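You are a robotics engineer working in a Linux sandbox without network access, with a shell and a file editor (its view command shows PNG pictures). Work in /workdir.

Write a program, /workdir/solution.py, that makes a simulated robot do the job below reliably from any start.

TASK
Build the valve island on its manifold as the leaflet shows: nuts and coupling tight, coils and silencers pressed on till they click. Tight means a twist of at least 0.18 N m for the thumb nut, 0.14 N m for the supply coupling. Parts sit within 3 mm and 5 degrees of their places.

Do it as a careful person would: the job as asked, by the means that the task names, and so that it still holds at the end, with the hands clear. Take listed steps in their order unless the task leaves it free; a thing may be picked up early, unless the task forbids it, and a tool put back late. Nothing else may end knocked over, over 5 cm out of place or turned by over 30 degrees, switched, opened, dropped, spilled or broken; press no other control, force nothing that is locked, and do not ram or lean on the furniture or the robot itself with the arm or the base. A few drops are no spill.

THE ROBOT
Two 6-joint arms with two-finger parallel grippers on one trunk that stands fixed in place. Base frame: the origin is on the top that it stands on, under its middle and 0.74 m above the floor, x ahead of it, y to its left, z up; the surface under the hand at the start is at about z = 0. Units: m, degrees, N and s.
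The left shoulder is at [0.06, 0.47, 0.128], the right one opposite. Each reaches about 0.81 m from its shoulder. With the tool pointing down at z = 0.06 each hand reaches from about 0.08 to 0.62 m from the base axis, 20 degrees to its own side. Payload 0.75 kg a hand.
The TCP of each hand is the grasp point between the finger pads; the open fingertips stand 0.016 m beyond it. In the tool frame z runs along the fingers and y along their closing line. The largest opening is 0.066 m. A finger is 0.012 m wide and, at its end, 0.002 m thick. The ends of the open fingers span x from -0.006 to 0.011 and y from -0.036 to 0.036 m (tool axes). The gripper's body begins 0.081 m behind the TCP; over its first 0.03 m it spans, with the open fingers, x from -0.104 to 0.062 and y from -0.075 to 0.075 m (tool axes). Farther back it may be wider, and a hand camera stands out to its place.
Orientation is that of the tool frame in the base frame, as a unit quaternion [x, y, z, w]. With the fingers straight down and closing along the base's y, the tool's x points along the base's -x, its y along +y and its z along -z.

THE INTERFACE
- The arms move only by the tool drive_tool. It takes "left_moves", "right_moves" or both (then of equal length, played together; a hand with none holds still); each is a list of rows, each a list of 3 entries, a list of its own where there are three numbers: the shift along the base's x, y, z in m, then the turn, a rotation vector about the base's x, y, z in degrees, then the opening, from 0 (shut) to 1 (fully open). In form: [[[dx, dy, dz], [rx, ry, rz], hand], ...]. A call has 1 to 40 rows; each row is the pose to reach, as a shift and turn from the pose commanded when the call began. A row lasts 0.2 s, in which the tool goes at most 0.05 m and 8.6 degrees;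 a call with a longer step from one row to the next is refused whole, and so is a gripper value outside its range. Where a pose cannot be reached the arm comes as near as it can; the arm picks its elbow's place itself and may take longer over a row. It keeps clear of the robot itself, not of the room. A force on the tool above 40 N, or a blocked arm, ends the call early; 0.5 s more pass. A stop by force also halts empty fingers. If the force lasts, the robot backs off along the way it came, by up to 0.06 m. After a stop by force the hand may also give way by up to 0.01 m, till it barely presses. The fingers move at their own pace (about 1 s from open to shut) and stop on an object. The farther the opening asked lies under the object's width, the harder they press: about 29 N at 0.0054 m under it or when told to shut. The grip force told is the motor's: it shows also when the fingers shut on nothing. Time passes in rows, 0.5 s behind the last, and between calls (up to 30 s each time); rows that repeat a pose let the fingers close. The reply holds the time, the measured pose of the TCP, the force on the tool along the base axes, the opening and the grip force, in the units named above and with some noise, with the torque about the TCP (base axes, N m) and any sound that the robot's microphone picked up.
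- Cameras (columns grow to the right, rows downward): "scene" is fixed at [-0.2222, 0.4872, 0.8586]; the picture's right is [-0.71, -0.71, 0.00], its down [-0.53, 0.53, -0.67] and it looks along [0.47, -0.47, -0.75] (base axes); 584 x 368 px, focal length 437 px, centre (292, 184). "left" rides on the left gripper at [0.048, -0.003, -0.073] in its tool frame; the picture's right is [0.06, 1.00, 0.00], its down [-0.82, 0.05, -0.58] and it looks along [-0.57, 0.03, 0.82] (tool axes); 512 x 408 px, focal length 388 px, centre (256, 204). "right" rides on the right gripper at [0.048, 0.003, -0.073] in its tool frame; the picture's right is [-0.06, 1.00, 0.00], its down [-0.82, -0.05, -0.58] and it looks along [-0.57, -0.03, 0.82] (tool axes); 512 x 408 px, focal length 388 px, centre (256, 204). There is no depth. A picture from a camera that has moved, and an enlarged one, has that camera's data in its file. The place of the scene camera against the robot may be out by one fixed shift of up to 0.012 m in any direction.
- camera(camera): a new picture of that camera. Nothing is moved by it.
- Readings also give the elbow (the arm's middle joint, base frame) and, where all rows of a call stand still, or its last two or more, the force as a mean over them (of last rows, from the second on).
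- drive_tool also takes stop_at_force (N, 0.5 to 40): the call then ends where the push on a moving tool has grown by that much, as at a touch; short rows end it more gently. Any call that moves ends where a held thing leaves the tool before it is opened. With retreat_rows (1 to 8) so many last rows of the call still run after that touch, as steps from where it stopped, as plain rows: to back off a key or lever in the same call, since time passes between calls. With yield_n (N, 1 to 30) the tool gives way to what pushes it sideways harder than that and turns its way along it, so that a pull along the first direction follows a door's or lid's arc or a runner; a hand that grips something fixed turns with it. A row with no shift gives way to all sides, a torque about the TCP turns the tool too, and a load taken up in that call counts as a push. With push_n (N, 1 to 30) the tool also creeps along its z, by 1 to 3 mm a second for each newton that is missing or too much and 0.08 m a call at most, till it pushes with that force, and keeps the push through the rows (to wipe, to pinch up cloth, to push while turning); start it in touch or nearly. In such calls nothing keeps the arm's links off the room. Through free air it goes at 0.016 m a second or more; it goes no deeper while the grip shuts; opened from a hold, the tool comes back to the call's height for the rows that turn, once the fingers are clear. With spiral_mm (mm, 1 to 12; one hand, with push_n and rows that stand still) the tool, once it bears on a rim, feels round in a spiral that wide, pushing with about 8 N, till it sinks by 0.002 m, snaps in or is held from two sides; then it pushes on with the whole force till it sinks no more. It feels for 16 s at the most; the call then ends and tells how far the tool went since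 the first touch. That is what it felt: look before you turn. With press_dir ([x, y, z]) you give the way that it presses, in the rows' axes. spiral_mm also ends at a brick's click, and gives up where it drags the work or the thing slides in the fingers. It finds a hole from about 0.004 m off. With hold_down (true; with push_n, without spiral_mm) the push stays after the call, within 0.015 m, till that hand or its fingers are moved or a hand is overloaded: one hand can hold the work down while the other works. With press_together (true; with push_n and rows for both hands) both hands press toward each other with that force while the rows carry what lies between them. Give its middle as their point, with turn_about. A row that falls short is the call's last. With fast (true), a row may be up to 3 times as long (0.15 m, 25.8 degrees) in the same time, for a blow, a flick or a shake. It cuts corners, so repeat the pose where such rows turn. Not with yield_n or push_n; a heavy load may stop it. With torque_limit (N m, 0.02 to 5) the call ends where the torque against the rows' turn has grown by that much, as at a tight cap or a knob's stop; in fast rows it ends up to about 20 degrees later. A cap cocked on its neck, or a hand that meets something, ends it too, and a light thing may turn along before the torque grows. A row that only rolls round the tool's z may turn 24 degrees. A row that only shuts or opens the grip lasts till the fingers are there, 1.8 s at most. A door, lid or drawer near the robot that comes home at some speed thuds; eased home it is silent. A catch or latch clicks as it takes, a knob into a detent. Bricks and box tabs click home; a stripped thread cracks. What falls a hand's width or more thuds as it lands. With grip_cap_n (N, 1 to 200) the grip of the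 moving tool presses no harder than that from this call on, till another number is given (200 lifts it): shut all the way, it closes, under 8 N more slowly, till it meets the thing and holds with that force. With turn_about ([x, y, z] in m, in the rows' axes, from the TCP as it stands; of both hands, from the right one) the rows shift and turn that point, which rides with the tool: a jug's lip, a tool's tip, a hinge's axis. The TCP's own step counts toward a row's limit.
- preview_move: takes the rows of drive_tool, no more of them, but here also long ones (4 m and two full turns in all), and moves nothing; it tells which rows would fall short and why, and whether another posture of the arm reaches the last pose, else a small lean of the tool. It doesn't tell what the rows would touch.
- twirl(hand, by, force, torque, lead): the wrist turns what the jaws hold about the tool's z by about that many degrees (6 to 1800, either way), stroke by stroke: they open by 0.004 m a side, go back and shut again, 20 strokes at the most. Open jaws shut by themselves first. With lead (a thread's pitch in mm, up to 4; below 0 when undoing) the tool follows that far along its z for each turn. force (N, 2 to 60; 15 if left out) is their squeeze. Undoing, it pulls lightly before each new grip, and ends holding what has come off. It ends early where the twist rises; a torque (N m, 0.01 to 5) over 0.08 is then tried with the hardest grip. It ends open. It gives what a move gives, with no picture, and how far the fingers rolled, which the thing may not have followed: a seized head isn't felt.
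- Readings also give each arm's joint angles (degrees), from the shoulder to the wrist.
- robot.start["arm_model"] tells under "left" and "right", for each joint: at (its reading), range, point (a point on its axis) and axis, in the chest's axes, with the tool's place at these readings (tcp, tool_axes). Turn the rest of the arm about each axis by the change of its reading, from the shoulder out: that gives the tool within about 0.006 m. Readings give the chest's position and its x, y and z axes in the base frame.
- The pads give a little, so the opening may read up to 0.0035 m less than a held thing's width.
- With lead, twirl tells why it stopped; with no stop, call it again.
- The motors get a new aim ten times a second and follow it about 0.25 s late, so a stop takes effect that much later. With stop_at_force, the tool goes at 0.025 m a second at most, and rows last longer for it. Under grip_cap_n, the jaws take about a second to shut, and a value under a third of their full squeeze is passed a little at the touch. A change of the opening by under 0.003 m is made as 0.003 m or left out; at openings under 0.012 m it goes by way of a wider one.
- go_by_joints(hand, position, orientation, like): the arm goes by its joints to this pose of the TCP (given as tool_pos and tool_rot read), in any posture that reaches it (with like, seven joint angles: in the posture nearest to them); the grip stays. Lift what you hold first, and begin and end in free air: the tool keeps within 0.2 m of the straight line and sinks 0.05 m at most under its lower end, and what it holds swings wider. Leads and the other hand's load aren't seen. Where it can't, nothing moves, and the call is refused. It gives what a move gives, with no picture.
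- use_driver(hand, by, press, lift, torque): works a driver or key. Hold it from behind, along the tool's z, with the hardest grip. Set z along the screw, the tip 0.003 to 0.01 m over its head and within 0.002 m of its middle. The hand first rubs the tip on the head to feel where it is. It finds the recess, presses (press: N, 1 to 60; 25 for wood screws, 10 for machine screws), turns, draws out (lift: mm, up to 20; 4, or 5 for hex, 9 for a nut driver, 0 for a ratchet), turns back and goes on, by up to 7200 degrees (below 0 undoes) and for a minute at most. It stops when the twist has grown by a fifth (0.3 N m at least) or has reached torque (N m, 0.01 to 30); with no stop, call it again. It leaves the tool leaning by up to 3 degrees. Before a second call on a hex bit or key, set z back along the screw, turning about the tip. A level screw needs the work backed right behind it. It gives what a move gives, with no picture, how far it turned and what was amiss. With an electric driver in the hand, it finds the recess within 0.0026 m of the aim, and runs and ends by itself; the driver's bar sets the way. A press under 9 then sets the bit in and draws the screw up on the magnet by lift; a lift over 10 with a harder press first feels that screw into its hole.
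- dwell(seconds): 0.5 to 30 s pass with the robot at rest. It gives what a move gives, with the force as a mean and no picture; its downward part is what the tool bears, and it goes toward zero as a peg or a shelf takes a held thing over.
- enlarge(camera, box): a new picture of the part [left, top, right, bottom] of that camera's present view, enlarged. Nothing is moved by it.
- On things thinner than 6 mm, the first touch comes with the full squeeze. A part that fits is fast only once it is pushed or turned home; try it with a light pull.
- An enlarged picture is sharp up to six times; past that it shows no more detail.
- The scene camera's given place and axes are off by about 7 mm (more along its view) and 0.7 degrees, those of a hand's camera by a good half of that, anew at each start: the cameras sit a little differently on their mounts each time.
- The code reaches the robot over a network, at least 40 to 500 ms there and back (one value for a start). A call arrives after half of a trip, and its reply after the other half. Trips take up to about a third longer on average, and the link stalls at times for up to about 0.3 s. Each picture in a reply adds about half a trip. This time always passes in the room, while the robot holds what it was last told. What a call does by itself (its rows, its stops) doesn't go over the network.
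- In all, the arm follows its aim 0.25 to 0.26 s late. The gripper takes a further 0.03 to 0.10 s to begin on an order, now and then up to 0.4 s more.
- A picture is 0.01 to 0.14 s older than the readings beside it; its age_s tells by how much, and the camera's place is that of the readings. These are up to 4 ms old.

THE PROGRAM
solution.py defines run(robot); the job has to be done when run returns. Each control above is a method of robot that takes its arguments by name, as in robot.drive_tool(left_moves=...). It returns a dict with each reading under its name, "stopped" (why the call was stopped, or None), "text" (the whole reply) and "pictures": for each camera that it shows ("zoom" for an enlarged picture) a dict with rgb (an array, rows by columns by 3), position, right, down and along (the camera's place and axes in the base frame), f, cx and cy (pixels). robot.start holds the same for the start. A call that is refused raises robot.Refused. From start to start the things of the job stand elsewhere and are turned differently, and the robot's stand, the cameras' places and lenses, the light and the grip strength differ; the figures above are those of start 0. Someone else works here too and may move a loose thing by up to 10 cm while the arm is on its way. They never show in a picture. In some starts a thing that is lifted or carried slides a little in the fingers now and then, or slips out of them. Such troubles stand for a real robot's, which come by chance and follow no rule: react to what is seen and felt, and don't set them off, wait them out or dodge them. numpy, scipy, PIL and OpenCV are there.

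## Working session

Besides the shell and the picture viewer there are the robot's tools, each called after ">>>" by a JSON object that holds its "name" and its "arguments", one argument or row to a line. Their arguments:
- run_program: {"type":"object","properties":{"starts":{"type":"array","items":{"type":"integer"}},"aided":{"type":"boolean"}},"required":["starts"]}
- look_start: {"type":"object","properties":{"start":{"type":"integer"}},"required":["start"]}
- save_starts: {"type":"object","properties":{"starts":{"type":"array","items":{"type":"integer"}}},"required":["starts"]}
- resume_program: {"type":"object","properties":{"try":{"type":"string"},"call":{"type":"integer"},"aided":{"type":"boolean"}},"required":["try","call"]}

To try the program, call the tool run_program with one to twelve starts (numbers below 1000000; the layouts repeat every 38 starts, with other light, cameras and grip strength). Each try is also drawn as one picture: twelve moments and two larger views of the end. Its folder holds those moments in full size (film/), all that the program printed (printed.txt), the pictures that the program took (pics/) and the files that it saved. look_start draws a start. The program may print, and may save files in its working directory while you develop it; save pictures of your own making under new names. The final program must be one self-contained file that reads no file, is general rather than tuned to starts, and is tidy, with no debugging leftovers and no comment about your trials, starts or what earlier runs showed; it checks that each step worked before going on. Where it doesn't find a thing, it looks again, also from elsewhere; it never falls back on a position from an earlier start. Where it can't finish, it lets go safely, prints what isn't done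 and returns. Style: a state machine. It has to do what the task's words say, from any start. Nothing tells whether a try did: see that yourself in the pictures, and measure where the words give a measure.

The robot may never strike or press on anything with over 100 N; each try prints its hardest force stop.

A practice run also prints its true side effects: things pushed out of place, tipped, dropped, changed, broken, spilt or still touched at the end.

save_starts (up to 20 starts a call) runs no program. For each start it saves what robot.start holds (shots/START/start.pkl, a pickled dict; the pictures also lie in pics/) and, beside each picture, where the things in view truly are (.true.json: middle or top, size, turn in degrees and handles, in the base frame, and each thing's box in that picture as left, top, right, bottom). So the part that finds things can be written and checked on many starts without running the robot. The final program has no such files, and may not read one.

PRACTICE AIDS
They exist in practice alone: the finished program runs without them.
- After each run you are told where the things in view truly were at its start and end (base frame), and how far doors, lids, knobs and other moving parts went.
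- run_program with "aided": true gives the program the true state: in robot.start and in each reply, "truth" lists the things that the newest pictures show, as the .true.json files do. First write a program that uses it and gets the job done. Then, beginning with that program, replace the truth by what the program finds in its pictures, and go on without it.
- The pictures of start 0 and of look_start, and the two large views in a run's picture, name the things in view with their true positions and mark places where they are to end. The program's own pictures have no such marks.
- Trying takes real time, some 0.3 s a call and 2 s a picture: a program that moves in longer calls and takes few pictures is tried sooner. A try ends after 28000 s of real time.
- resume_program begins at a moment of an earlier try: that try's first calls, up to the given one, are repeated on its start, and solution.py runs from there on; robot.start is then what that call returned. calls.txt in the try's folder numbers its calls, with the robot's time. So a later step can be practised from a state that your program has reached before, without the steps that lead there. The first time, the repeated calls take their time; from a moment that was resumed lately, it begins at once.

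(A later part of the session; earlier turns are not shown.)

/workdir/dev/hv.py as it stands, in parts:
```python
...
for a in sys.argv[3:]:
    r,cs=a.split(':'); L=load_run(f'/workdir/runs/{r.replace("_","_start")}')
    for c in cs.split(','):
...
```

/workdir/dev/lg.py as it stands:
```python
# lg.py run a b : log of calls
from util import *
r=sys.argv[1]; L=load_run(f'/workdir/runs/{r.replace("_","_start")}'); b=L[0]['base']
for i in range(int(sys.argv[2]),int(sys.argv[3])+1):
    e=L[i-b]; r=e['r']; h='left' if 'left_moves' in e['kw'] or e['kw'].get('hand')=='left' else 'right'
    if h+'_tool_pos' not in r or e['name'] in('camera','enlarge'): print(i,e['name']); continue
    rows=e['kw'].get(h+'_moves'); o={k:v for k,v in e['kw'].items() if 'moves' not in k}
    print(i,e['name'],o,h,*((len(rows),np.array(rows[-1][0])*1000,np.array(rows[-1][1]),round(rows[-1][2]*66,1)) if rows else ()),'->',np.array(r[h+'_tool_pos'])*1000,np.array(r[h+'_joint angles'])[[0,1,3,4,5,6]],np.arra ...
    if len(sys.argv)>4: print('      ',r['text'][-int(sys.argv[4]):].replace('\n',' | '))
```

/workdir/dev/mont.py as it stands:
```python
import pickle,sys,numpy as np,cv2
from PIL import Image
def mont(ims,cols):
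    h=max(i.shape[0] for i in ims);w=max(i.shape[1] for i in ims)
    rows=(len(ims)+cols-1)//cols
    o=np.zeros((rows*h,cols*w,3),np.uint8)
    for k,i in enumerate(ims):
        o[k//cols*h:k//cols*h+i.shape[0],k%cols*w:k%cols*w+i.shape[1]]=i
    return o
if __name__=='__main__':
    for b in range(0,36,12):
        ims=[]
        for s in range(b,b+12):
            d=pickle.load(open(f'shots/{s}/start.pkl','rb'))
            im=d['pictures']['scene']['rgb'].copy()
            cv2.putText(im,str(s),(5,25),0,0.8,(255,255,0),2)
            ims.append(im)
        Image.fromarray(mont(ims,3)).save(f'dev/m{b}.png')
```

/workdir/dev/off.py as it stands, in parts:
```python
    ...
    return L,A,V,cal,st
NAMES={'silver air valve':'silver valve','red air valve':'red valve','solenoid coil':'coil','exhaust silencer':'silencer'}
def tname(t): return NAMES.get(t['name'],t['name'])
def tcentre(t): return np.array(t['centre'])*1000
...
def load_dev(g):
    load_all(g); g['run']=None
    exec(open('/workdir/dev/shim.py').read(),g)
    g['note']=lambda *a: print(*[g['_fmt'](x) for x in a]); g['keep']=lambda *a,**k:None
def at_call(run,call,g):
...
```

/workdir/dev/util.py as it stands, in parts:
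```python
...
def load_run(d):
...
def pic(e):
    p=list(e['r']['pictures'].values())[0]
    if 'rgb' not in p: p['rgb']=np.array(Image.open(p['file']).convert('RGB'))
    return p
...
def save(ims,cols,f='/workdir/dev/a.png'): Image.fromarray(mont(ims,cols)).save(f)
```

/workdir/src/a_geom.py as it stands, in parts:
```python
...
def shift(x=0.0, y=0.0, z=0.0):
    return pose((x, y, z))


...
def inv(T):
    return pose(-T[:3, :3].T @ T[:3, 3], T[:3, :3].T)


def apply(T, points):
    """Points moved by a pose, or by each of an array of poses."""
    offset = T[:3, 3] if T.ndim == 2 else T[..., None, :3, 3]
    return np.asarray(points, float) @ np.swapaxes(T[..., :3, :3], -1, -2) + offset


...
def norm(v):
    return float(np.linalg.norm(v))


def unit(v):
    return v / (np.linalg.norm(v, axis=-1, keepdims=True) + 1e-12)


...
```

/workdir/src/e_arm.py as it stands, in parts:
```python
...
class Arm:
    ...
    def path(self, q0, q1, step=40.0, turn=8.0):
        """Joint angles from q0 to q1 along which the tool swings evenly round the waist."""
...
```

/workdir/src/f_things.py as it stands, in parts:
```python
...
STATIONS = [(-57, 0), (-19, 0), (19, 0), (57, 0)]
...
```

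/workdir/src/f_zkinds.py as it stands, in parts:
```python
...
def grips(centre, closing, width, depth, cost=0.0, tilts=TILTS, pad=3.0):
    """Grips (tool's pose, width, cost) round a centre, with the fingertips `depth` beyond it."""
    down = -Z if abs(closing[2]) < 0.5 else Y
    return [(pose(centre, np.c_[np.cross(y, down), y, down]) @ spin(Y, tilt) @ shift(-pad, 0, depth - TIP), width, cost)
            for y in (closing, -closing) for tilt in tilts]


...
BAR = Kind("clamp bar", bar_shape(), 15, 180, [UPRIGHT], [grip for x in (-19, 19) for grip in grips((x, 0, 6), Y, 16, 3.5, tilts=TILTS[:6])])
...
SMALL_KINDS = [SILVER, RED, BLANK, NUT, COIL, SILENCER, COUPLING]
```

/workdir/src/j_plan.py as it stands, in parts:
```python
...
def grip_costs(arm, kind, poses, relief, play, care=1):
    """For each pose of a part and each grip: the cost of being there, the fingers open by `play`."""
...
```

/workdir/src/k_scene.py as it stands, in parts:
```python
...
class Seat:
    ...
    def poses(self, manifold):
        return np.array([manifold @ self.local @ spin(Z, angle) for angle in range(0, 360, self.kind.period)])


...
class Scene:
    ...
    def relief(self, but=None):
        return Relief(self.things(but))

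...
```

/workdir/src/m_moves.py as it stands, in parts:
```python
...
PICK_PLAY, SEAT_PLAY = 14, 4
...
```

View /workdir/start0/pics/000_scene.png

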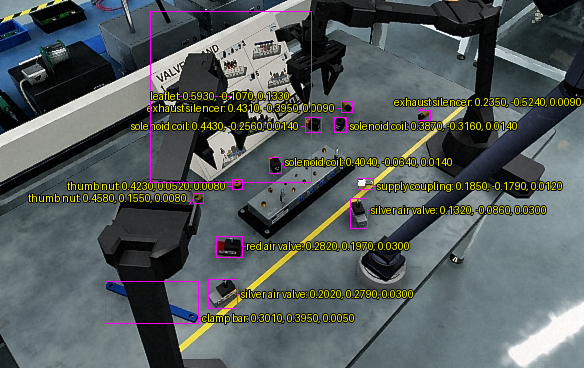

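```bash
cd /workdir; python3 dev/hv.py 3 1.0 020_0:158,165,167,185,187,247; grep -n "" runs/020_start6/notes.txt | sed -n '/clamp bar/,/thumb nut 1/p' | cut -c1-200
```

```text
104:135 MOVE clamp bar left 6 1.40 False [230.39 31.83 66.00]
105:139 check clamp bar ((clamp bar 289)) 0.88 2.01 [5.75 3.56 0.00 0.00 0.00 1.08]
106:139    TRUE clamp bar [335.00 466.00 5.00] 108.00 0
107:139 MOVE clamp bar left 6 1.40 False [230.39 31.83 66.00]
108:141 at grasp [-0.84 0.73 0.29 0.02 0.09 -0.02] None
109:142 gripped 15.10 16 28.50 [-0.46 1.01 0.14 -0.02 0.21 -0.23]
110:143 lifted 15.10 None
111:145 held 0.45 61.31 [-1.65 0.07 0.35 -0.01 -0.63 0.04]
112:145 island 0.84 97.61 [0.61 0.68 2.84 0.58 -0.08 0.01]
113:145 error [-1.23 1.55 47.22 0.55 -0.46 0.31]
114:147 held 0.45 61.92 [1.15 0.10 0.64 -0.06 -0.74 0.22]
115:147 island 0.82 116.96 [0.22 -0.18 0.20 0.15 0.11 0.24]
116:147 error [1.55 -3.51 22.59 -0.11 -0.96 0.60]
117:148 error [1.20 1.67 23.41 0.09 -0.01 -0.28]
118:149 nudged [0.20 -0.21 23.58 -0.45 0.26 0.04]
119:149 SNAP aligned
120:150 sunk 16.00 [-0.33 -0.21 17.54 -0.45 0.31 0.04] [1.90 -3.10 -0.80] None None
121:151 sunk -4 [-2.66 -0.25 5.10 -0.71 1.19 -0.03] [-0.10 -0.50 6.10] None None
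122:152 released 20.30 [-3.29 -0.45 4.65 -0.75 1.34 -0.02]
123:156    TRUE clamp bar [228.00 77.00 85.00] 89.00 7
124:156 SNAP placed
125:156 MOVE thumb nut 1 left 0 0.00 False [228.59 129.81 76.00]
```

View /workdir/dev/a.png

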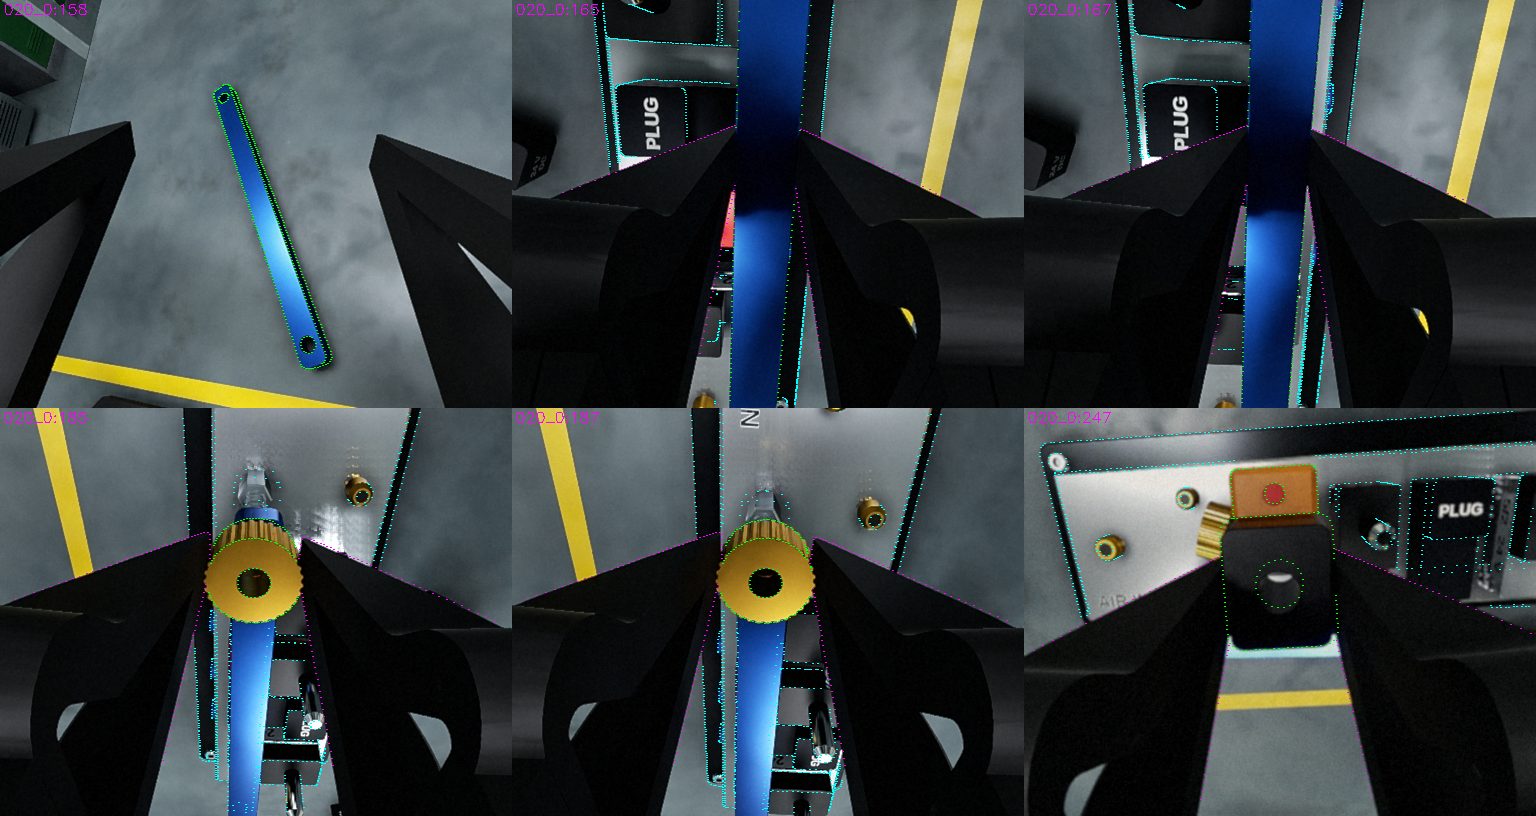

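```bash
cd /workdir; python3 dev/hv.py 3 1.0 020_6:139,145,147,156 020_0:274,298
```

```text
(no output)
```

View /workdir/dev/a.png

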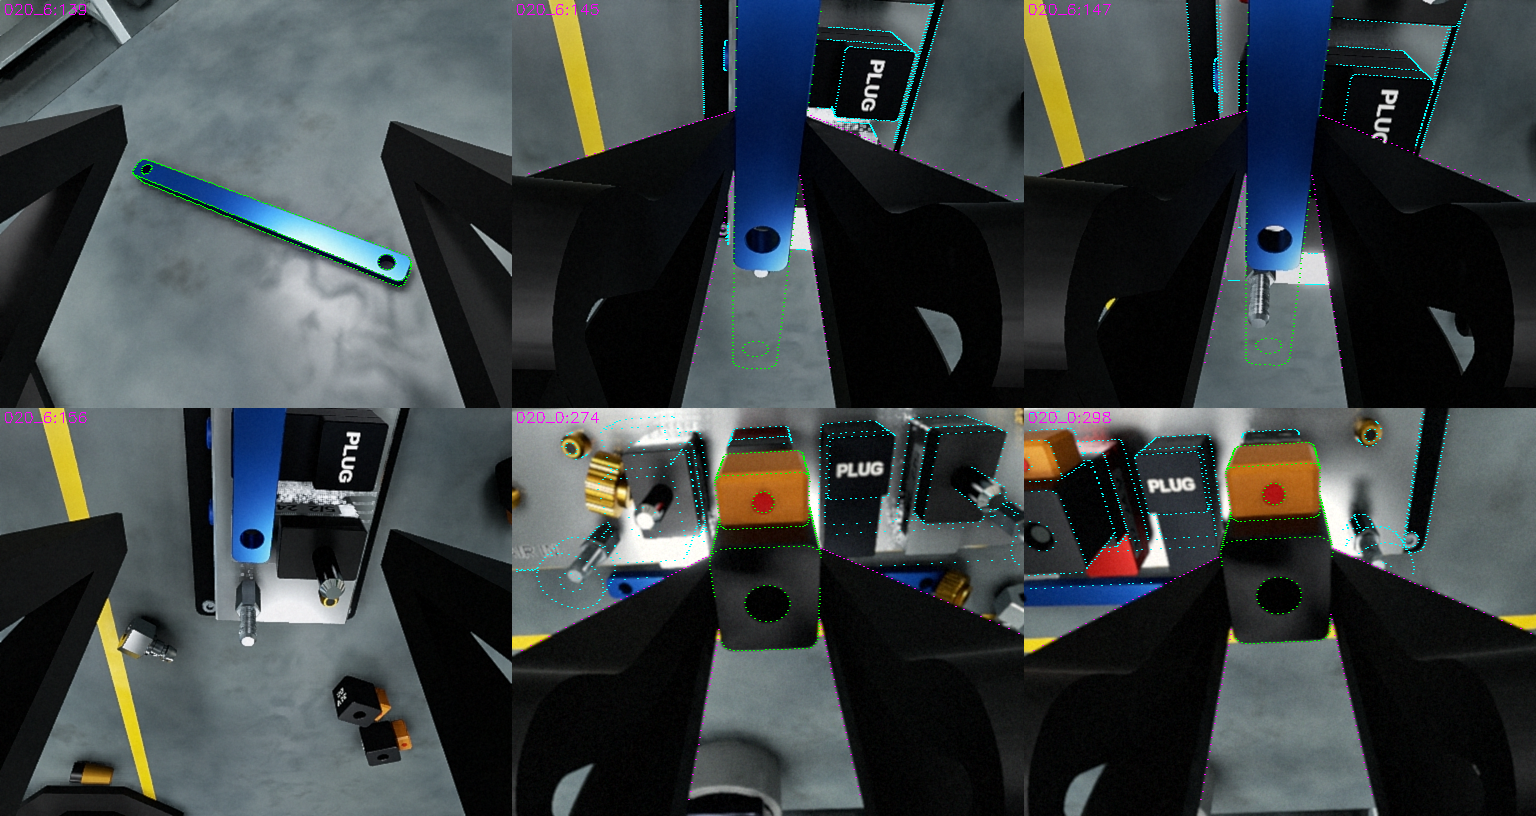

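```bash
cd /workdir; python3 - <<'E'
import sys; sys.path.insert(0,'dev')
from util import *
L=load_run('runs/020_start6'); b=L[0]['base']
for i in range(120,158):
    e=L[i-b]; r=e['r']
    print(i,e['name'],list(r['pictures']),r.get('clock'),[(t['centre'],t['yaw'],t['tilt']) for t in r.get('truth',[]) if t['name']=='clamp bar'], r.get('left_tool_pos'))
E
ls runs/020_start6 | head -30; cat runs/020_start6/printed.txt | tail -20; tail -32 runs/020_start6/notes.txt | cut -c1-220
```

```text
120 drive_tool [] 309.7 [([0.335, 0.466, 0.005], 108.0, 0)] [0.324, 0.5184, 0.3379]
121 drive_tool [] 312.7 [([0.335, 0.466, 0.005], 108.0, 0)] [0.324, 0.5183, 0.338]
122 drive_tool [] 314.4 [([0.335, 0.466, 0.005], 108.0, 0)] [0.324, 0.5183, 0.3381]
123 drive_tool [] 316.0 [([0.335, 0.466, 0.005], 108.0, 0)] [0.324, 0.5183, 0.3382]
124 drive_tool [] 321.2 [([0.335, 0.466, 0.005], 108.0, 0)] [0.324, 0.5184, 0.3384]
125 camera ['right'] None [([0.335, 0.466, 0.005], 108.0, 0)] None
126 drive_tool [] 324.2 [([0.335, 0.466, 0.005], 108.0, 0)] [0.324, 0.5183, 0.3385]
127 camera ['right'] None [([0.335, 0.466, 0.005], 108.0, 0)] None
128 drive_tool [] 326.2 [([0.335, 0.466, 0.005], 108.0, 0)] [0.3239, 0.5183, 0.3385]
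129 drive_tool [] 328.2 [([0.335, 0.466, 0.005], 108.0, 0)] [0.3239, 0.5183, 0.3386]
130 drive_tool [] 330.8 [([0.335, 0.466, 0.005], 108.0, 0)] [0.3239, 0.5183, 0.3387]
131 drive_tool [] 332.3 [([0.335, 0.466, 0.005], 108.0, 0)] [0.3238, 0.5183, 0.3387]
132 drive_tool [] 334.9 [([0.335, 0.466, 0.005], 108.0, 0)] [0.3238, 0.5183, 0.3388]
133 drive_tool [] 336.6 [([0.335, 0.466, 0.005], 108.0, 0)] [0.3238, 0.5183, 0.3388]
134 drive_tool [] 337.6 [([0.335, 0.466, 0.005], 108.0, 0)] [0.3238, 0.5183, 0.3388]
135 camera ['right'] None [([0.335, 0.466, 0.005], 108.0, 0)] None
136 drive_tool [] 343.2 [([0.335, 0.466, 0.005], 108.0, 0)] [0.3237, 0.5183, 0.3389]
137 drive_tool [] 352.0 [([0.335, 0.466, 0.005], 108.0, 0)] [0.3224, 0.3753, 0.2088]
138 drive_tool [] 354.4 [([0.335, 0.466, 0.005], 108.0, 0)] [0.3159, 0.36, 0.1557]
139 camera ['left'] None [([0.335, 0.466, 0.005], 108.0, 0)] None
140 drive_tool [] 360.7 [([0.312, 0.512, 0.005], 108.0, 0)] [0.3404, 0.4461, 0.0349]
141 drive_tool [] 362.5 [([0.313, 0.512, 0.005], 108.0, 0)] [0.3429, 0.4433, 0.0175]
142 drive_tool [] 363.9 [([0.32, 0.514, 0.005], 108.0, 0)] [0.3431, 0.4437, 0.0176]
143 drive_tool [] 365.4 [([0.321, 0.515, 0.023], 108.0, 0)] [0.3435, 0.4445, 0.0354]
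144 drive_tool [] 371.1 [([0.225, 0.08, 0.117], 90.0, 1)] [0.2216, -0.001, 0.1265]
145 camera ['left'] None [([0.225, 0.08, 0.117], 90.0, 1)] None
146 drive_tool [] 373.9 [([0.23, 0.082, 0.092], 90.0, 1)] [0.2267, 0.0007, 0.1013]
147 camera ['left'] None [([0.23, 0.082, 0.092], 90.0, 1)] None
148 drive_tool [] 376.0 [([0.226, 0.081, 0.092], 89.0, 1)] [0.2216, 0.0005, 0.1027]
149 drive_tool [] 377.5 [([0.228, 0.081, 0.092], 90.0, 1)] [0.2234, -0.0005, 0.1031]
150 drive_tool [] 379.5 [([0.228, 0.08, 0.09], 89.0, 2)] [0.2234, -0.0009, 0.0971]
151 drive_tool [] 382.7 [([0.228, 0.077, 0.085], 89.0, 7)] [0.2234, -0.0029, 0.0851]
152 drive_tool [] 383.9 [([0.228, 0.077, 0.085], 89.0, 7)] [0.2236, -0.0035, 0.0847]
153 drive_tool [] 386.4 [([0.228, 0.077, 0.085], 89.0, 7)] [0.2233, -0.0042, 0.1107]
154 drive_tool [] 388.2 [([0.228, 0.077, 0.085], 89.0, 7)] [0.2227, -0.0046, 0.1405]
155 drive_tool [] 389.8 [([0.228, 0.077, 0.085], 89.0, 7)] [0.2227, -0.0048, 0.1409]
156 camera ['left'] None [([0.228, 0.077, 0.085], 89.0, 7)] None
157 drive_tool [] 397.2 [([0.228, 0.077, 0.085], 89.0, 7)] [0.37, 0.3358, 0.0654]
calls.txt
film
film.png
log.pkl
notes.txt
pics
printed.txt
snap_109.pkl
snap_116.pkl
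snap_128.pkl
snap_135.pkl
snap_149.pkl
snap_156.pkl
snap_167.pkl
snap_176.pkl
snap_190.pkl
snap_204.pkl
snap_213.pkl
snap_228.pkl
snap_239.pkl
snap_253.pkl
snap_268.pkl
snap_279.pkl
snap_294.pkl
snap_305.pkl
snap_57.pkl
snap_72.pkl
snap_79.pkl
snap_91.pkl
snap_98.pkl
Traceback (most recent call last):
  File "solution.py", line 1824, in run
    try: _run(r)
         ~~~~^^^
  File "solution.py", line 1745, in run
    aided_check(eyes,move)
    ~~~~~~~~~~~^^^^^^^^^^^
  File "solution.py", line 1720, in aided_check
    if not eyes.check_part(move.arm,part,move.arm.joints_for(part.T@part.kind.grips[move.grip])):
           ~~~~~~~~~~~~~~~^^^^^^^^^^^^^^^^^^^^^^^^^^^^^^^^^^^^^^^^^^^^^^^^^^^^^^^^^^^^^^^^^^^^^^
  File "solution.py", line 1519, in check_part
    view = self.look_at(arm, point, 260 if part.kind is BAR else 160, near)
  File "solution.py", line 1409, in look_at
    self.travel(arm, vantages(arm, point, distance, relief, arm.q if near is None else near, **options), relief)
    ~~~~~~~~~~~^^^^^^^^^^^^^^^^^^^^^^^^^^^^^^^^^^^^^^^^^^^^^^^^^^^^^^^^^^^^^^^^^^^^^^^^^^^^^^^^^^^^^^^^^^^^^^^^^
  File "solution.py", line 1399, in travel
    raise Trouble(f"no clear way for the {arm.name} arm")
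<run_path>.Trouble: no clear way for the left arm

284 check coil ((coil 101) (blanking block 56) (red valve 37)) 0.84 0.13 [-5.29 5.55 0.00 0.00 0.00 1.38]
284    TRUE solenoid coil [325.00 -200.00 14.00] -112.00 0
284    TRUE solenoid coil [263.00 49.00 92.00] -90.00 0
284    TRUE solenoid coil [262.00 87.00 92.00] -90.00 0
284 MOVE coil on station 4 right 0 0.00 False [260.43 -24.63 78.00]
286 at grasp [-0.77 -1.80 1.28 -0.05 -0.04 0.02] None
287 gripped 22.90 24 28.50 [-0.94 -1.96 1.25 -0.00 -0.09 0.05]
288 lifted 22.90 None
290 held 0.61 108.72 [0.04 -1.18 0.29 0.87 -0.04 -0.09]
290 island 0.52 107.93 [0.62 0.38 0.44 -0.26 -0.11 0.28]
290 error [2.13 1.32 46.07 0.31 -0.49 0.10]
292 held 0.63 113.90 [0.08 -0.22 -0.09 -0.32 -0.18 0.03]
292 island 0.46 82.91 [-0.39 -0.44 -0.65 0.28 -0.47 -0.00]
292 error [-1.98 -0.76 30.29 0.13 -0.48 -0.18]
293 nudged [-0.50 -1.09 31.00 0.49 -0.72 0.26]
294 nudged [0.37 -0.70 31.48 0.60 -0.94 0.07]
294 SNAP aligned
295 sunk 22.00 [-0.01 -0.55 20.90 0.77 -1.12 0.25] [1.20 1.50 -0.70] None None
296 sunk -4 [-0.65 -0.66 0.53 1.03 -1.01 0.32] [-0.40 -2.30 6.40] None None
297 sunk -12 [-0.81 -0.52 0.41 1.56 -0.49 0.31] [-3.40 -6.80 10.50] None None
297 [0.139, -0.2959, 0.367] | right joints allow a turn about the tool's z of: [280.0, -60.0] | chest position: [0.0001, -0.0001, 0.1279] | chest axes: [[1.0, 0.0, 0.0001], [0.0, 1.0, 0.0], [-0.0001, 0.0, 1.0]]
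298 sunk -22 [-0.69 -0.19 -1.07 2.10 0.60 0.25] [-3.10 -8.60 20.00] None None
298 99, 0.3701] | right joints allow a turn about the tool's z of: [280.0, -60.0] | chest position: [0.0001, -0.0001, 0.1279] | chest axes: [[1.0, 0.0, 0.0002], [0.0, 1.0, 0.0], [-0.0002, 0.0, 1.0]] | heard: snap
299 sunk -32 [-0.74 1.58 -7.19 3.12 2.01 0.06] [-6.70 -15.50 20.50] None None
299 0.1362, -0.302, 0.3721] | right joints allow a turn about the tool's z of: [280.0, -60.0] | chest position: [0.0001, -0.0001, 0.1279] | chest axes: [[1.0, 0.0, 0.0002], [0.0, 1.0, 0.0], [-0.0002, 0.0, 1.0]]
300 sunk -3 [-0.87 1.38 -3.20 3.07 1.82 0.08] [0.70 2.70 -0.70] None None
301 released 28.30 [-0.75 1.70 -3.20 3.13 1.80 0.09]
305    TRUE solenoid coil [262.00 -27.00 92.00] -90.00 0
305    TRUE solenoid coil [263.00 49.00 92.00] -90.00 0
305    TRUE solenoid coil [262.00 87.00 92.00] -90.00 0
305 SNAP placed
305 MOVE silencer 1 left 0 inf False [271.58 130.60 44.00]
```

```bash
cd /workdir; python3 dev/lg.py 020_0 248 255; ls runs/020_start0 | grep snap | tr '\n' ' '; cat > dev/t22.py <<'E'
from off import *
load_dev(globals())
for run,call in (('020_0',312),('020_6',305)):
    sc,L=at_call(run,call,globals())
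    for seat in sc.seats[10:]:
        kind=seat.kind
        rel=sc.relief()
        goals=seat.poses(sc.manifold)
        at=np.array([grip_costs(a,kind,goals,rel,SEAT_PLAY,care=3) for a in sc.arms])
        tilt=np.degrees(np.arccos(np.clip(-kind.grips[:,2,2],-1,1)))
        print(seat.name,[ (round(t),np.round(at[:,:,np.abs(tilt-t)<1].min((1,2)),1).tolist()) for t in (0,15,30,42,48)])
        for p in sc.loose:
            if p.kind is kind:
                pk=np.array([grip_costs(a,kind,p.T[None],sc.relief(but=p),PICK_PLAY)[0] for a in sc.arms])
                print('  ',p.place,[ (round(t),np.round(pk[:,np.abs(tilt-t)<1].min(1),1).tolist()) for t in (42,48,60,75,90)])
E
cd dev; python3 t22.py
```

```text
248 drive_tool {} right 8 [  0.41   6.45 -20.13] [ -0.3  -15.9    0.14] 0.0 -> [307.5 -11.1 133.6] [ 73.8  28.5  73.9 -34.8  73.7 -98.4] [1.  3.8 0. ] 0.023 
249 camera
250 drive_tool {} right 4 [-0.06 -2.01  0.04] [-0.37  0.   -0.48] 0.0 -> [307.2 -12.1 133.8] [ 73.8  28.4  73.9 -34.9  74.  -98. ] [0.  2.  0.8] 0.023 
251 drive_tool {} right 4 [-0.12 -2.02  0.01] [-0.65  0.04 -0.08] 0.0 -> [306.8 -16.  134. ] [ 73.8  28.4  73.9 -34.9  75.1 -98.6] [-0.2 -3.3 -2.3] 0.023 
252 drive_tool {} right 4 [0.24 1.85 0.06] [ 0.61 -0.08  0.05] 0.0 -> [307.4 -12.5 133.9] [ 73.8  28.4  73.9 -34.9  74.  -98. ] [ 1.1  1.5 -0.9] 0.023 
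253 drive_tool {} right 4 [-0.3  -1.69 -0.13] [-0.56  0.1  -0.04] 0.0 -> [306.8 -15.5 133.8] [ 73.8  28.4  73.9 -34.8  74.9 -98.7] [-0.3  1.5 -0.2] 0.023 
254 drive_tool {} right 4 [0.29 1.31 0.12] [ 0.54 -0.11 -0.12] 0.0 -> [307.  -14.8 134.2] [ 73.8  28.4  73.9 -34.9  74.6 -97.8] [-1.3 -1.1 -1.1] 0.023 
255 drive_tool {} right 9 [ 0.1   0.36 -9.48] [-0.  -0.   0.1] 0.0 -> [307.1 -12.8 134. ] [ 74.   28.   74.8 -35.8  73.3 -97.2] [-1.8  0.   8.6] 0.023 
snap_102.pkl snap_114.pkl snap_121.pkl snap_134.pkl snap_147.pkl snap_154.pkl snap_169.pkl snap_176.pkl snap_190.pkl snap_199.pkl snap_215.pkl snap_231.pkl snap_238.pkl snap_254.pkl snap_265.pkl snap_277.pkl snap_288.pkl snap_301.pkl snap_312.pkl snap_58.pkl snap_73.pkl snap_80.pkl snap_95.pkl silencer 1 [(0, [1.5, 7.3]), (15, [0.5, inf]), (30, [1.0, inf]), (42, [1.4, inf]), (48, [1.6, inf])]
   [ 431. -395.] [(42, [inf, inf]), (48, [inf, inf]), (60, [inf, 1.1]), (75, [inf, 0.6]), (90, [inf, 0.1])]
   [ 235. -524.] [(42, [inf, inf]), (48, [inf, inf]), (60, [inf, 1.1]), (75, [inf, 0.6]), (90, [inf, 0.1])]
silencer 2 [(0, [inf, 0.7]), (15, [inf, 0.5]), (30, [inf, 1.0]), (42, [inf, 1.4]), (48, [inf, 1.6])]
   [ 431. -395.] [(42, [inf, inf]), (48, [inf, inf]), (60, [inf, 1.1]), (75, [inf, 0.6]), (90, [inf, 0.1])]
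   [ 235. -524.] [(42, [inf, inf]), (48, [inf, inf]), (60, [inf, 1.1]), (75, [inf, 0.6]), (90, [inf, 0.1])]
supply coupling [(0, [0.7, inf]), (15, [1.2, 4.1]), (30, [1.7, inf]), (42, [2.1, inf]), (48, [2.3, inf])]
   [ 185. -179.] [(42, [inf, 2.7]), (48, [inf, 2.8]), (60, [inf, 2.7]), (75, [inf, 1.5]), (90, [inf, 1.3])]
silencer 1 [(0, [1.4, inf]), (15, [0.5, inf]), (30, [1.0, inf]), (42, [1.4, inf]), (48, [1.6, inf])]
   [  78. -327.] [(42, [inf, inf]), (48, [inf, inf]), (60, [inf, inf]), (75, [inf, inf]), (90, [inf, 2.0])]
   [ 385. -160.] [(42, [inf, inf]), (48, [inf, inf]), (60, [inf, inf]), (75, [inf, inf]), (90, [inf, 0.1])]
silencer 2 [(0, [inf, 0.7]), (15, [inf, 0.5]), (30, [inf, 1.0]), (42, [inf, 1.4]), (48, [inf, 1.6])]
   [  78. -327.] [(42, [inf, inf]), (48, [inf, inf]), (60, [inf, inf]), (75, [inf, inf]), (90, [inf, 2.0])]
   [ 385. -160.] [(42, [inf, inf]), (48, [inf, inf]), (60, [inf, inf]), (75, [inf, inf]), (90, [inf, 0.1])]
supply coupling [(0, [0.7, inf]), (15, [1.2, inf]), (30, [1.7, inf]), (42, [2.1, inf]), (48, [2.3, inf])]
   [ 159. -142.] [(42, [inf, 2.6]), (48, [inf, 2.4]), (60, [inf, 3.0]), (75, [inf, 2.5]), (90, [inf, 2.0])]
```

```bash
cd /workdir; cat > dev/acc.py <<'E'
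# acc.py runs : in-hand estimates against the truth, in the manifold's frame
from off import *
load_dev(globals())
K={k.name:k for k in SMALL_KINDS+[BAR]}
MID={'silver valve':(0,0,30),'red valve':(0,0,30),'blanking block':(0,0,15),'clamp bar':(0,0,5),'thumb nut':(0,0,7.5),'coil':(0,6.5,14),'silencer':(0,0,19.5),'supply coupling':(0,0,18.5)}
def true_manifold(L):
    pts={}
    for e in L:
        for t in e['r'].get('truth',[]):
            if tname(t) in('silver valve','red valve','blanking block') and abs(t['centre'][2]*1000-44-MID[tname(t)][2])<1.1 and t['tilt']<2:
                pts.setdefault((tname(t),round(t['centre'][1]*25)),[]).append(np.r_[tcentre(t)[:2],t['yaw']])
    return {k:np.median(v,0) for k,v in pts.items()}
for r in sys.argv[1:]:
    d=f'/workdir/runs/{r.replace("_","_start")}'; L=load_run(d); b=L[0]['base']
    sn=pickle.load(open(sorted(glob.glob(d+'/snap_*'))[0],'rb')); M=sn['manifold']
    P=true_manifold(L); off=[]
    for (n,_),v in P.items():
        loc=apply(inv(M),[v[0],v[1],0]); st=min(STATIONS,key=lambda s:abs(s[0]-loc[0])); off.append(loc[:2]-st)
    if off: print(r,'seated offsets',np.round(off,1).tolist()); M=M@shift(*np.median(off,0))
    for i,e in enumerate(L):
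        x=dict(e['extra'])
        for tag in('held','check','hover'):
            if tag not in x: continue
            h=x[tag]; T=h['T']
            if tag=='held' and 'island' not in x: continue
            est=apply(inv(x['island']['T'] if tag=='held' else sn['manifold'])@T,MID[h['kind']])
            ts=[apply(inv(M),tcentre(t)) for t in e['r']['truth'] if tname(t)==h['kind']]
            if not ts: continue
            t=min(ts,key=lambda t:norm(t-est)); cam=apply(inv(M),h['camera'][:3,3]); w=unit(t-cam)
            print(' ',i+b,tag,h['kind'],np.round(est-t,1),'along view %.1f'%((est-t)@w),'view',np.round(w,1))
E
cd dev; python3 acc.py 020_0 020_6 | awk '{$1=$1};1' | sort -k2,2 -k3,4 -s | cut -c1-120
```

```text
104 check blanking block [-1.3 -3.7 -0.8] along view 2.1 view [ 0.3 -0.5 -0.8]
100 check blanking block [-0.6 -5.6 1. ] along view 1.2 view [ 0.4 -0.4 -0.8]
158 check clamp bar [-0.6 -4.2 -1.9] along view 0.6 view [-0.5 0.3 -0.8]
139 check clamp bar [-2.4 -8.5 2. ] along view -1.7 view [-0.5 0.2 -0.8]
257 check coil [ 3.1 1.7 -1.6] along view 2.1 view [ 0.3 -0.2 -0.9]
240 check coil [-0.2 0.7 0.3] along view -0.1 view [-0.6 0.1 -0.8]
291 check coil [-0.5 -0.9 -0.8] along view 1.2 view [-0.4 -0.4 -0.8]
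267 check coil [-0.6 0.5 1. ] along view -0.5 view [-0.5 0.2 -0.8]
284 check coil [-0.7 3.8 0.1] along view 1.5 view [ 0.3 0.5 -0.8]
242 check coil [-2.4 3. 0.5] along view 1.4 view [-0.6 0.1 -0.8]
216 check coil [-3.5 2.4 0.1] along view -0.8 view [ 0.3 0.2 -0.9]
84 check red valve [ 1.4 -3.5 -0.4] along view 1.7 view [ 0.6 -0.2 -0.8]
82 check red valve [ 1.6 -3.6 -1. ] along view -1.4 view [-0.4 0.4 -0.8]
63 check silver valve [-1.2 2.7 -2.6] along view 3.8 view [-0.2 0.6 -0.8]
123 check silver valve [ 2.3 -5.9 -2.9] along view 5.9 view [ 0.4 -0.4 -0.8]
137 check silver valve [-1.8 -0.2 -0.9] along view 1.6 view [-0.4 -0.5 -0.8]
59 check silver valve [ 2.9 -1. -0.8] along view 1.5 view [ 0.5 0.4 -0.8]
119 check silver valve [ 0.4 -0.9 -1.5] along view 1.6 view [-0.2 -0.4 -0.9]
218 check supply coupling [-144. -78.7 5.2] along view -98.5 view [ 0.6 0. -0.8]
178 check thumb nut [-1.9 -1.5 2.1] along view -2.9 view [ 0.6 0. -0.8]
202 check thumb nut [-2.1 -0.7 1.7] along view -2.6 view [ 0.6 0. -0.8]
158 check thumb nut [-3.2 -5. 1.5] along view -3.7 view [ 0.5 0.1 -0.8]
178 check thumb nut [-4.2 -1.3 1.8] along view -3.9 view [ 0.5 0.1 -0.8]
193 check thumb nut [ 1.9 1.1 -1.2] along view -0.3 view [-0.6 -0.2 -0.8]
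110 held blanking block [0.2 0.2 0.2] along view -0.2 view [ 0. -0.1 -1. ]
112 held blanking block [-0.1 0.2 0.4] along view -0.4 view [ 0. -0.1 -1. ]
106 held blanking block [ 0.4 0.1 -0.1] along view 0.2 view [ 0.5 -0. -0.9]
108 held blanking block [ 0.1 0.8 -0.7] along view 0.7 view [ 0.5 -0. -0.9]
165 held clamp bar [-1.3 -0.1 1.1] along view -0.6 view [-0.3 -0.1 -0.9]
167 held clamp bar [-1.1 -0.1 0.1] along view 0.3 view [-0.4 -0.1 -0.9]
145 held clamp bar [51.6 -0.4 1.2] along view -16.8 view [-0.3 -0. -1. ]
147 held clamp bar [50.8 -0.5 1.6] along view -16.4 view [-0.3 0. -1. ]
247 held coil [ 0.2 -1.1 1.1] along view -0.7 view [-0. -0.3 -1. ]
249 held coil [-0.1 -1.7 2.2] along view -2.2 view [-0. -0. -1.]
276 held coil [-0.1 -1.2 -1.8] along view 2.2 view [ 0. -0.5 -0.9]
298 held coil [-0.1 -0. -0.2] along view 0.2 view [-0. -0.5 -0.9]
225 held coil [-0.2 -0.7 -0.3] along view -0.3 view [ 0. 0.7 -0.7]
274 held coil [-0.3 -0.7 -1. ] along view 1.2 view [-0. -0.5 -0.9]
223 held coil [-0.3 -0.9 -0.4] along view -0.3 view [-0. 0.7 -0.7]
290 held coil [-0.3 1.8 0.1] along view -0.8 view [-0. -0.4 -0.9]
300 held coil [-0.9 -0.4 -0.9] along view 1.0 view [-0. -0.5 -0.9]
266 held coil [-0.9 -1.2 -0.8] along view 1.1 view [ 0.1 -0.4 -0.9]
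264 held coil [-1.1 -1. -0.9] along view 1.2 view [ 0. -0.4 -0.9]
292 held coil [-1.4 0.7 -0.7] along view 0.4 view [-0. -0.4 -0.9]
91 held red valve [0. 0.2 0.2] along view -0.2 view [-0.2 -0.1 -1. ]
93 held red valve [-0.3 -0.1 0.2] along view -0.1 view [-0.3 -0.1 -1. ]
88 held red valve [ 1. 0.3 -0.6] along view 1.0 view [ 0.6 -0. -0.8]
90 held red valve [ 1.5 -0.2 -1.8] along view 2.3 view [ 0.6 -0. -0.8]
70 held silver valve [ 0.3 3. -1.8] along view -0.6 view [-0. -0.6 -0.8]
72 held silver valve [ 0.2 3.1 -1.5] along view -0.9 view [-0. -0.7 -0.8]
144 held silver valve [ 0.4 -0.1 -0.1] along view 0.2 view [ 0.3 -0.2 -0.9]
146 held silver valve [ 0.6 -0.3 -0.5] along view 0.7 view [ 0.3 -0.1 -0.9]
66 held silver valve [-0.8 -0.8 -0.3] along view 0.7 view [-0.5 -0.1 -0.9]
68 held silver valve [ 0.2 -0.4 -0.4] along view 0.3 view [-0.5 -0.1 -0.8]
125 held silver valve [-0.2 0.4 -0.3] along view 0.1 view [ 0.5 -0.1 -0.8]
127 held silver valve [ 0.6 0.6 -0.8] along view 0.9 view [ 0.5 -0.1 -0.8]
185 held thumb nut [ 0.9 -0.6 -2.9] along view 3.0 view [ 0.5 -0.1 -0.9]
187 held thumb nut [ 2.1 -0.1 -3.9] along view 4.4 view [ 0.5 -0.1 -0.9]
224 held thumb nut [11.4 -0. 2.9] along view -8.9 view [-0.6 -0. -0.8]
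226 held thumb nut [12.6 -1.4 6.8] along view -11.8 view [-0.5 -0. -0.9]
164 held thumb nut [ 2.3 -1.7 -4. ] along view 4.6 view [ 0.5 0. -0.9]
166 held thumb nut [ 2.5 -1.7 -3. ] along view 3.8 view [ 0.4 0. -0.9]
200 held thumb nut [-1.2 2.2 -3.5] along view 3.9 view [-0.4 0.1 -0.9]
202 held thumb nut [-1. 2.1 -3.9] along view 4.2 view [-0.3 0.1 -0.9]
020_0 seated offsets [[1.8, -8.7], [1.8, -8.7], [1.8, -8.7], [1.8, -8.6]]
020_6 seated offsets [[2.1, -2.4], [2.1, -3.1], [2.1, -3.8], [2.1, -4.5]]
```

```bash
cd /workdir; cat dev/util.py; python3 - <<'E'
import json,glob
seen={}
for f in glob.glob('shots/*/pics/*.true.json'):
    d=json.load(open(f))
    for t in (d if isinstance(d,list) else d['things']): seen.setdefault(t['name'],set()).add(tuple(t['size']))
    last=d
for k,v in seen.items(): print(k,v)
print(str(last)[:600])
E
python3 dev/hv.py 2 3.0 020_0:187 020_6:202; python3 - <<'E'
from PIL import Image
im=Image.open('/workdir/dev/a.png'); W=im.width//2
o=Image.new('RGB',(1200,600)); o.paste(im.crop((450,200,1050,800)),(0,0)); o.paste(im.crop((W+450,200,W+1050,800)),(600,0)); o.save('/workdir/dev/a.png')
E
```

```text
import sys,os,glob,json,pickle,numpy as np,cv2
from PIL import Image
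sys.path.insert(0,'/workdir/dev')
from mont import mont
np.set_printoptions(precision=2,suppress=True,linewidth=200)
def load_src(names,g):
    for n in names: exec(compile(open(f'/workdir/src/{n}.py').read(),n,'exec'),g)
def load_run(d):
    L=pickle.load(open(d+'/log.pkl','rb'))
    fs=sorted(f for f in glob.glob(d+'/pics/*.png') if not os.path.basename(f).startswith('000_'))
    k=len(fs)-sum(len(e['r']['pictures']) for e in L[1:])
    if 'base' not in L[0]: L[0]['base']=len(open(d+'/calls.txt').read().splitlines())-len(L)+1
    for e in L:
        if e['name']=='start': continue
        for c,p in e['r']['pictures'].items():
            assert fs[k].endswith(c+'.png'),(fs[k],c)
            p['file']=fs[k];k+=1
    return L
def pic(e):
    p=list(e['r']['pictures'].values())[0]
    if 'rgb' not in p: p['rgb']=np.array(Image.open(p['file']).convert('RGB'))
    return p
def campose(p):
    from scipy.spatial.transform import Rotation
    T=np.eye(4);T[:3,:3]=Rotation.from_matrix(np.c_[p['right'],p['down'],p['along']]).as_matrix();T[:3,3]=np.array(p['position'])*1000
    return T
def draw(view,contours,k=1,label=None,base=None):
    im=cv2.resize(view.rgb,None,fx=k,fy=k,interpolation=cv2.INTER_CUBIC) if base is None else base
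    cols=[(0,255,0),(255,0,255),(0,255,255),(255,255,0),(255,80,80)]
    for j,c in enumerate(contours):
        for u in c.pixels:
            x,y=np.round((u+0.5)*k-0.5).astype(int)
            if 0<=x<im.shape[1] and 0<=y<im.shape[0]: im[y,x]=cols[j%5]
            if k<=1 and 0<=x<im.shape[1]-1 and 0<=y<im.shape[0]: im[y,x+1]=cols[j%5]
    if label is not None: cv2.putText(im,str(label),(3,14),0,0.5,(255,0,255),1)
    return im
def save(ims,cols,f='/workdir/dev/a.png'): Image.fromarray(mont(ims,cols)).save(f)
silver air valve {(0.024, 0.054, 0.06)}
red air valve {(0.024, 0.054, 0.06)}
blanking block {(0.024, 0.054, 0.03)}
clamp bar {(0.22, 0.016, 0.01)}
thumb nut {(0.026, 0.026, 0.015)}
solenoid coil {(0.024, 0.041, 0.028)}
exhaust silencer {(0.019, 0.019, 0.039)}
supply coupling {(0.026, 0.024, 0.037)}
leaflet {(0.42, 0.193, 0.265)}
{'time_s': 0.0, 'things': [{'name': 'silver air valve', 'centre': [0.433, -0.047, 0.03], 'size': [0.024, 0.054, 0.06], 'yaw': 65.0, 'tilt': 0, 'foot_top_z': [0.0, 0.06]}, {'name': 'red air valve', 'centre': [0.476, 0.177, 0.03], 'size': [0.024, 0.054, 0.06], 'yaw': -86.0, 'tilt': 0, 'foot_top_z': [0.0, 0.06]}, {'name': 'silver air valve', 'centre': [0.053, 0.238, 0.03], 'size': [0.024, 0.054, 0.06], 'yaw': 93.0, 'tilt': 0, 'foot_top_z': [0.0, 0.06]}, {'name': 'blanking block', 'centre': [0.258, 0.141, 0.015], 'size': [0.024, 0.054, 0.03], 'yaw': 122.0, 'tilt': 0, 'foot_top_z': [0.0, 0.03]}, {'
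```

View /workdir/dev/a.png

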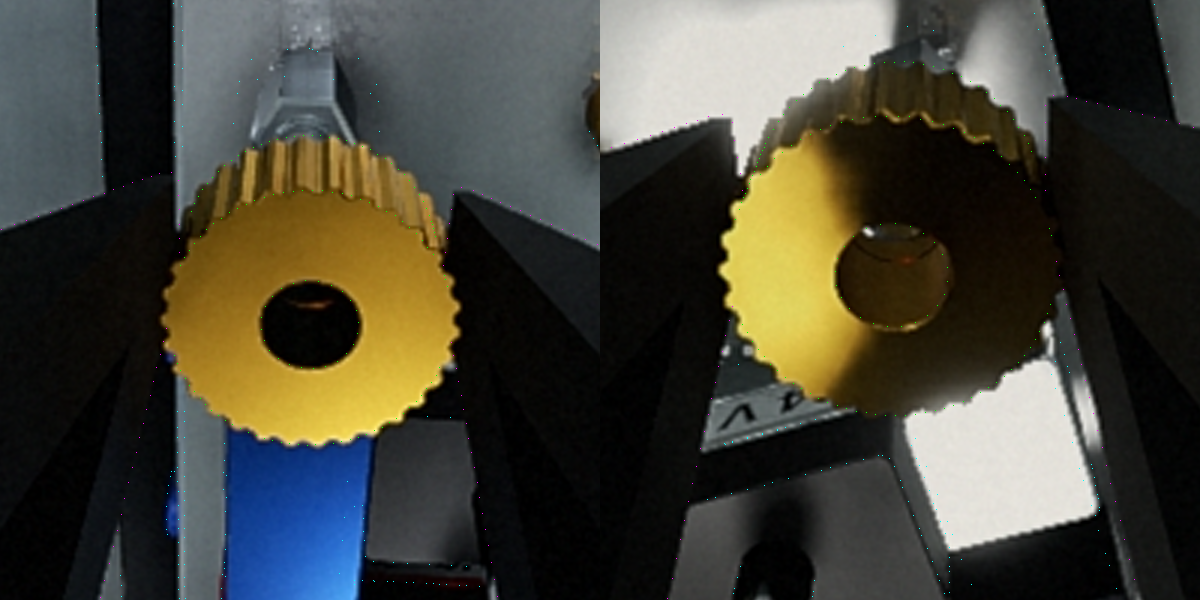

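```bash
cd /workdir; cat > dev/cr.py <<'E'
# cr.py cols size run:call:x:y:half ... -> crops
from util import *
cols=int(sys.argv[1]); S=int(sys.argv[2]); ims=[]; cache={}
for a in sys.argv[3:]:
    r,c,x,y,h=a.split(':'); d=f'/workdir/runs/{r.replace("_","_start")}'; x,y,h=int(x),int(y),int(h)
    if d not in cache: cache[d]=load_run(d)
    L=cache[d]; im=pic(L[int(c)-L[0]['base']])['rgb']; im=np.pad(im,((h,h),(h,h),(0,0)))[y:y+2*h,x:x+2*h]
    ims.append(cv2.resize(im,(S,S),interpolation=cv2.INTER_CUBIC))
save(ims,cols)
E
python3 dev/cr.py 4 360 020_0:274:95:75:50 020_0:247:190:125:50 020_0:178:256:200:60 020_0:202:256:200:60
```

```text
(no output)
```

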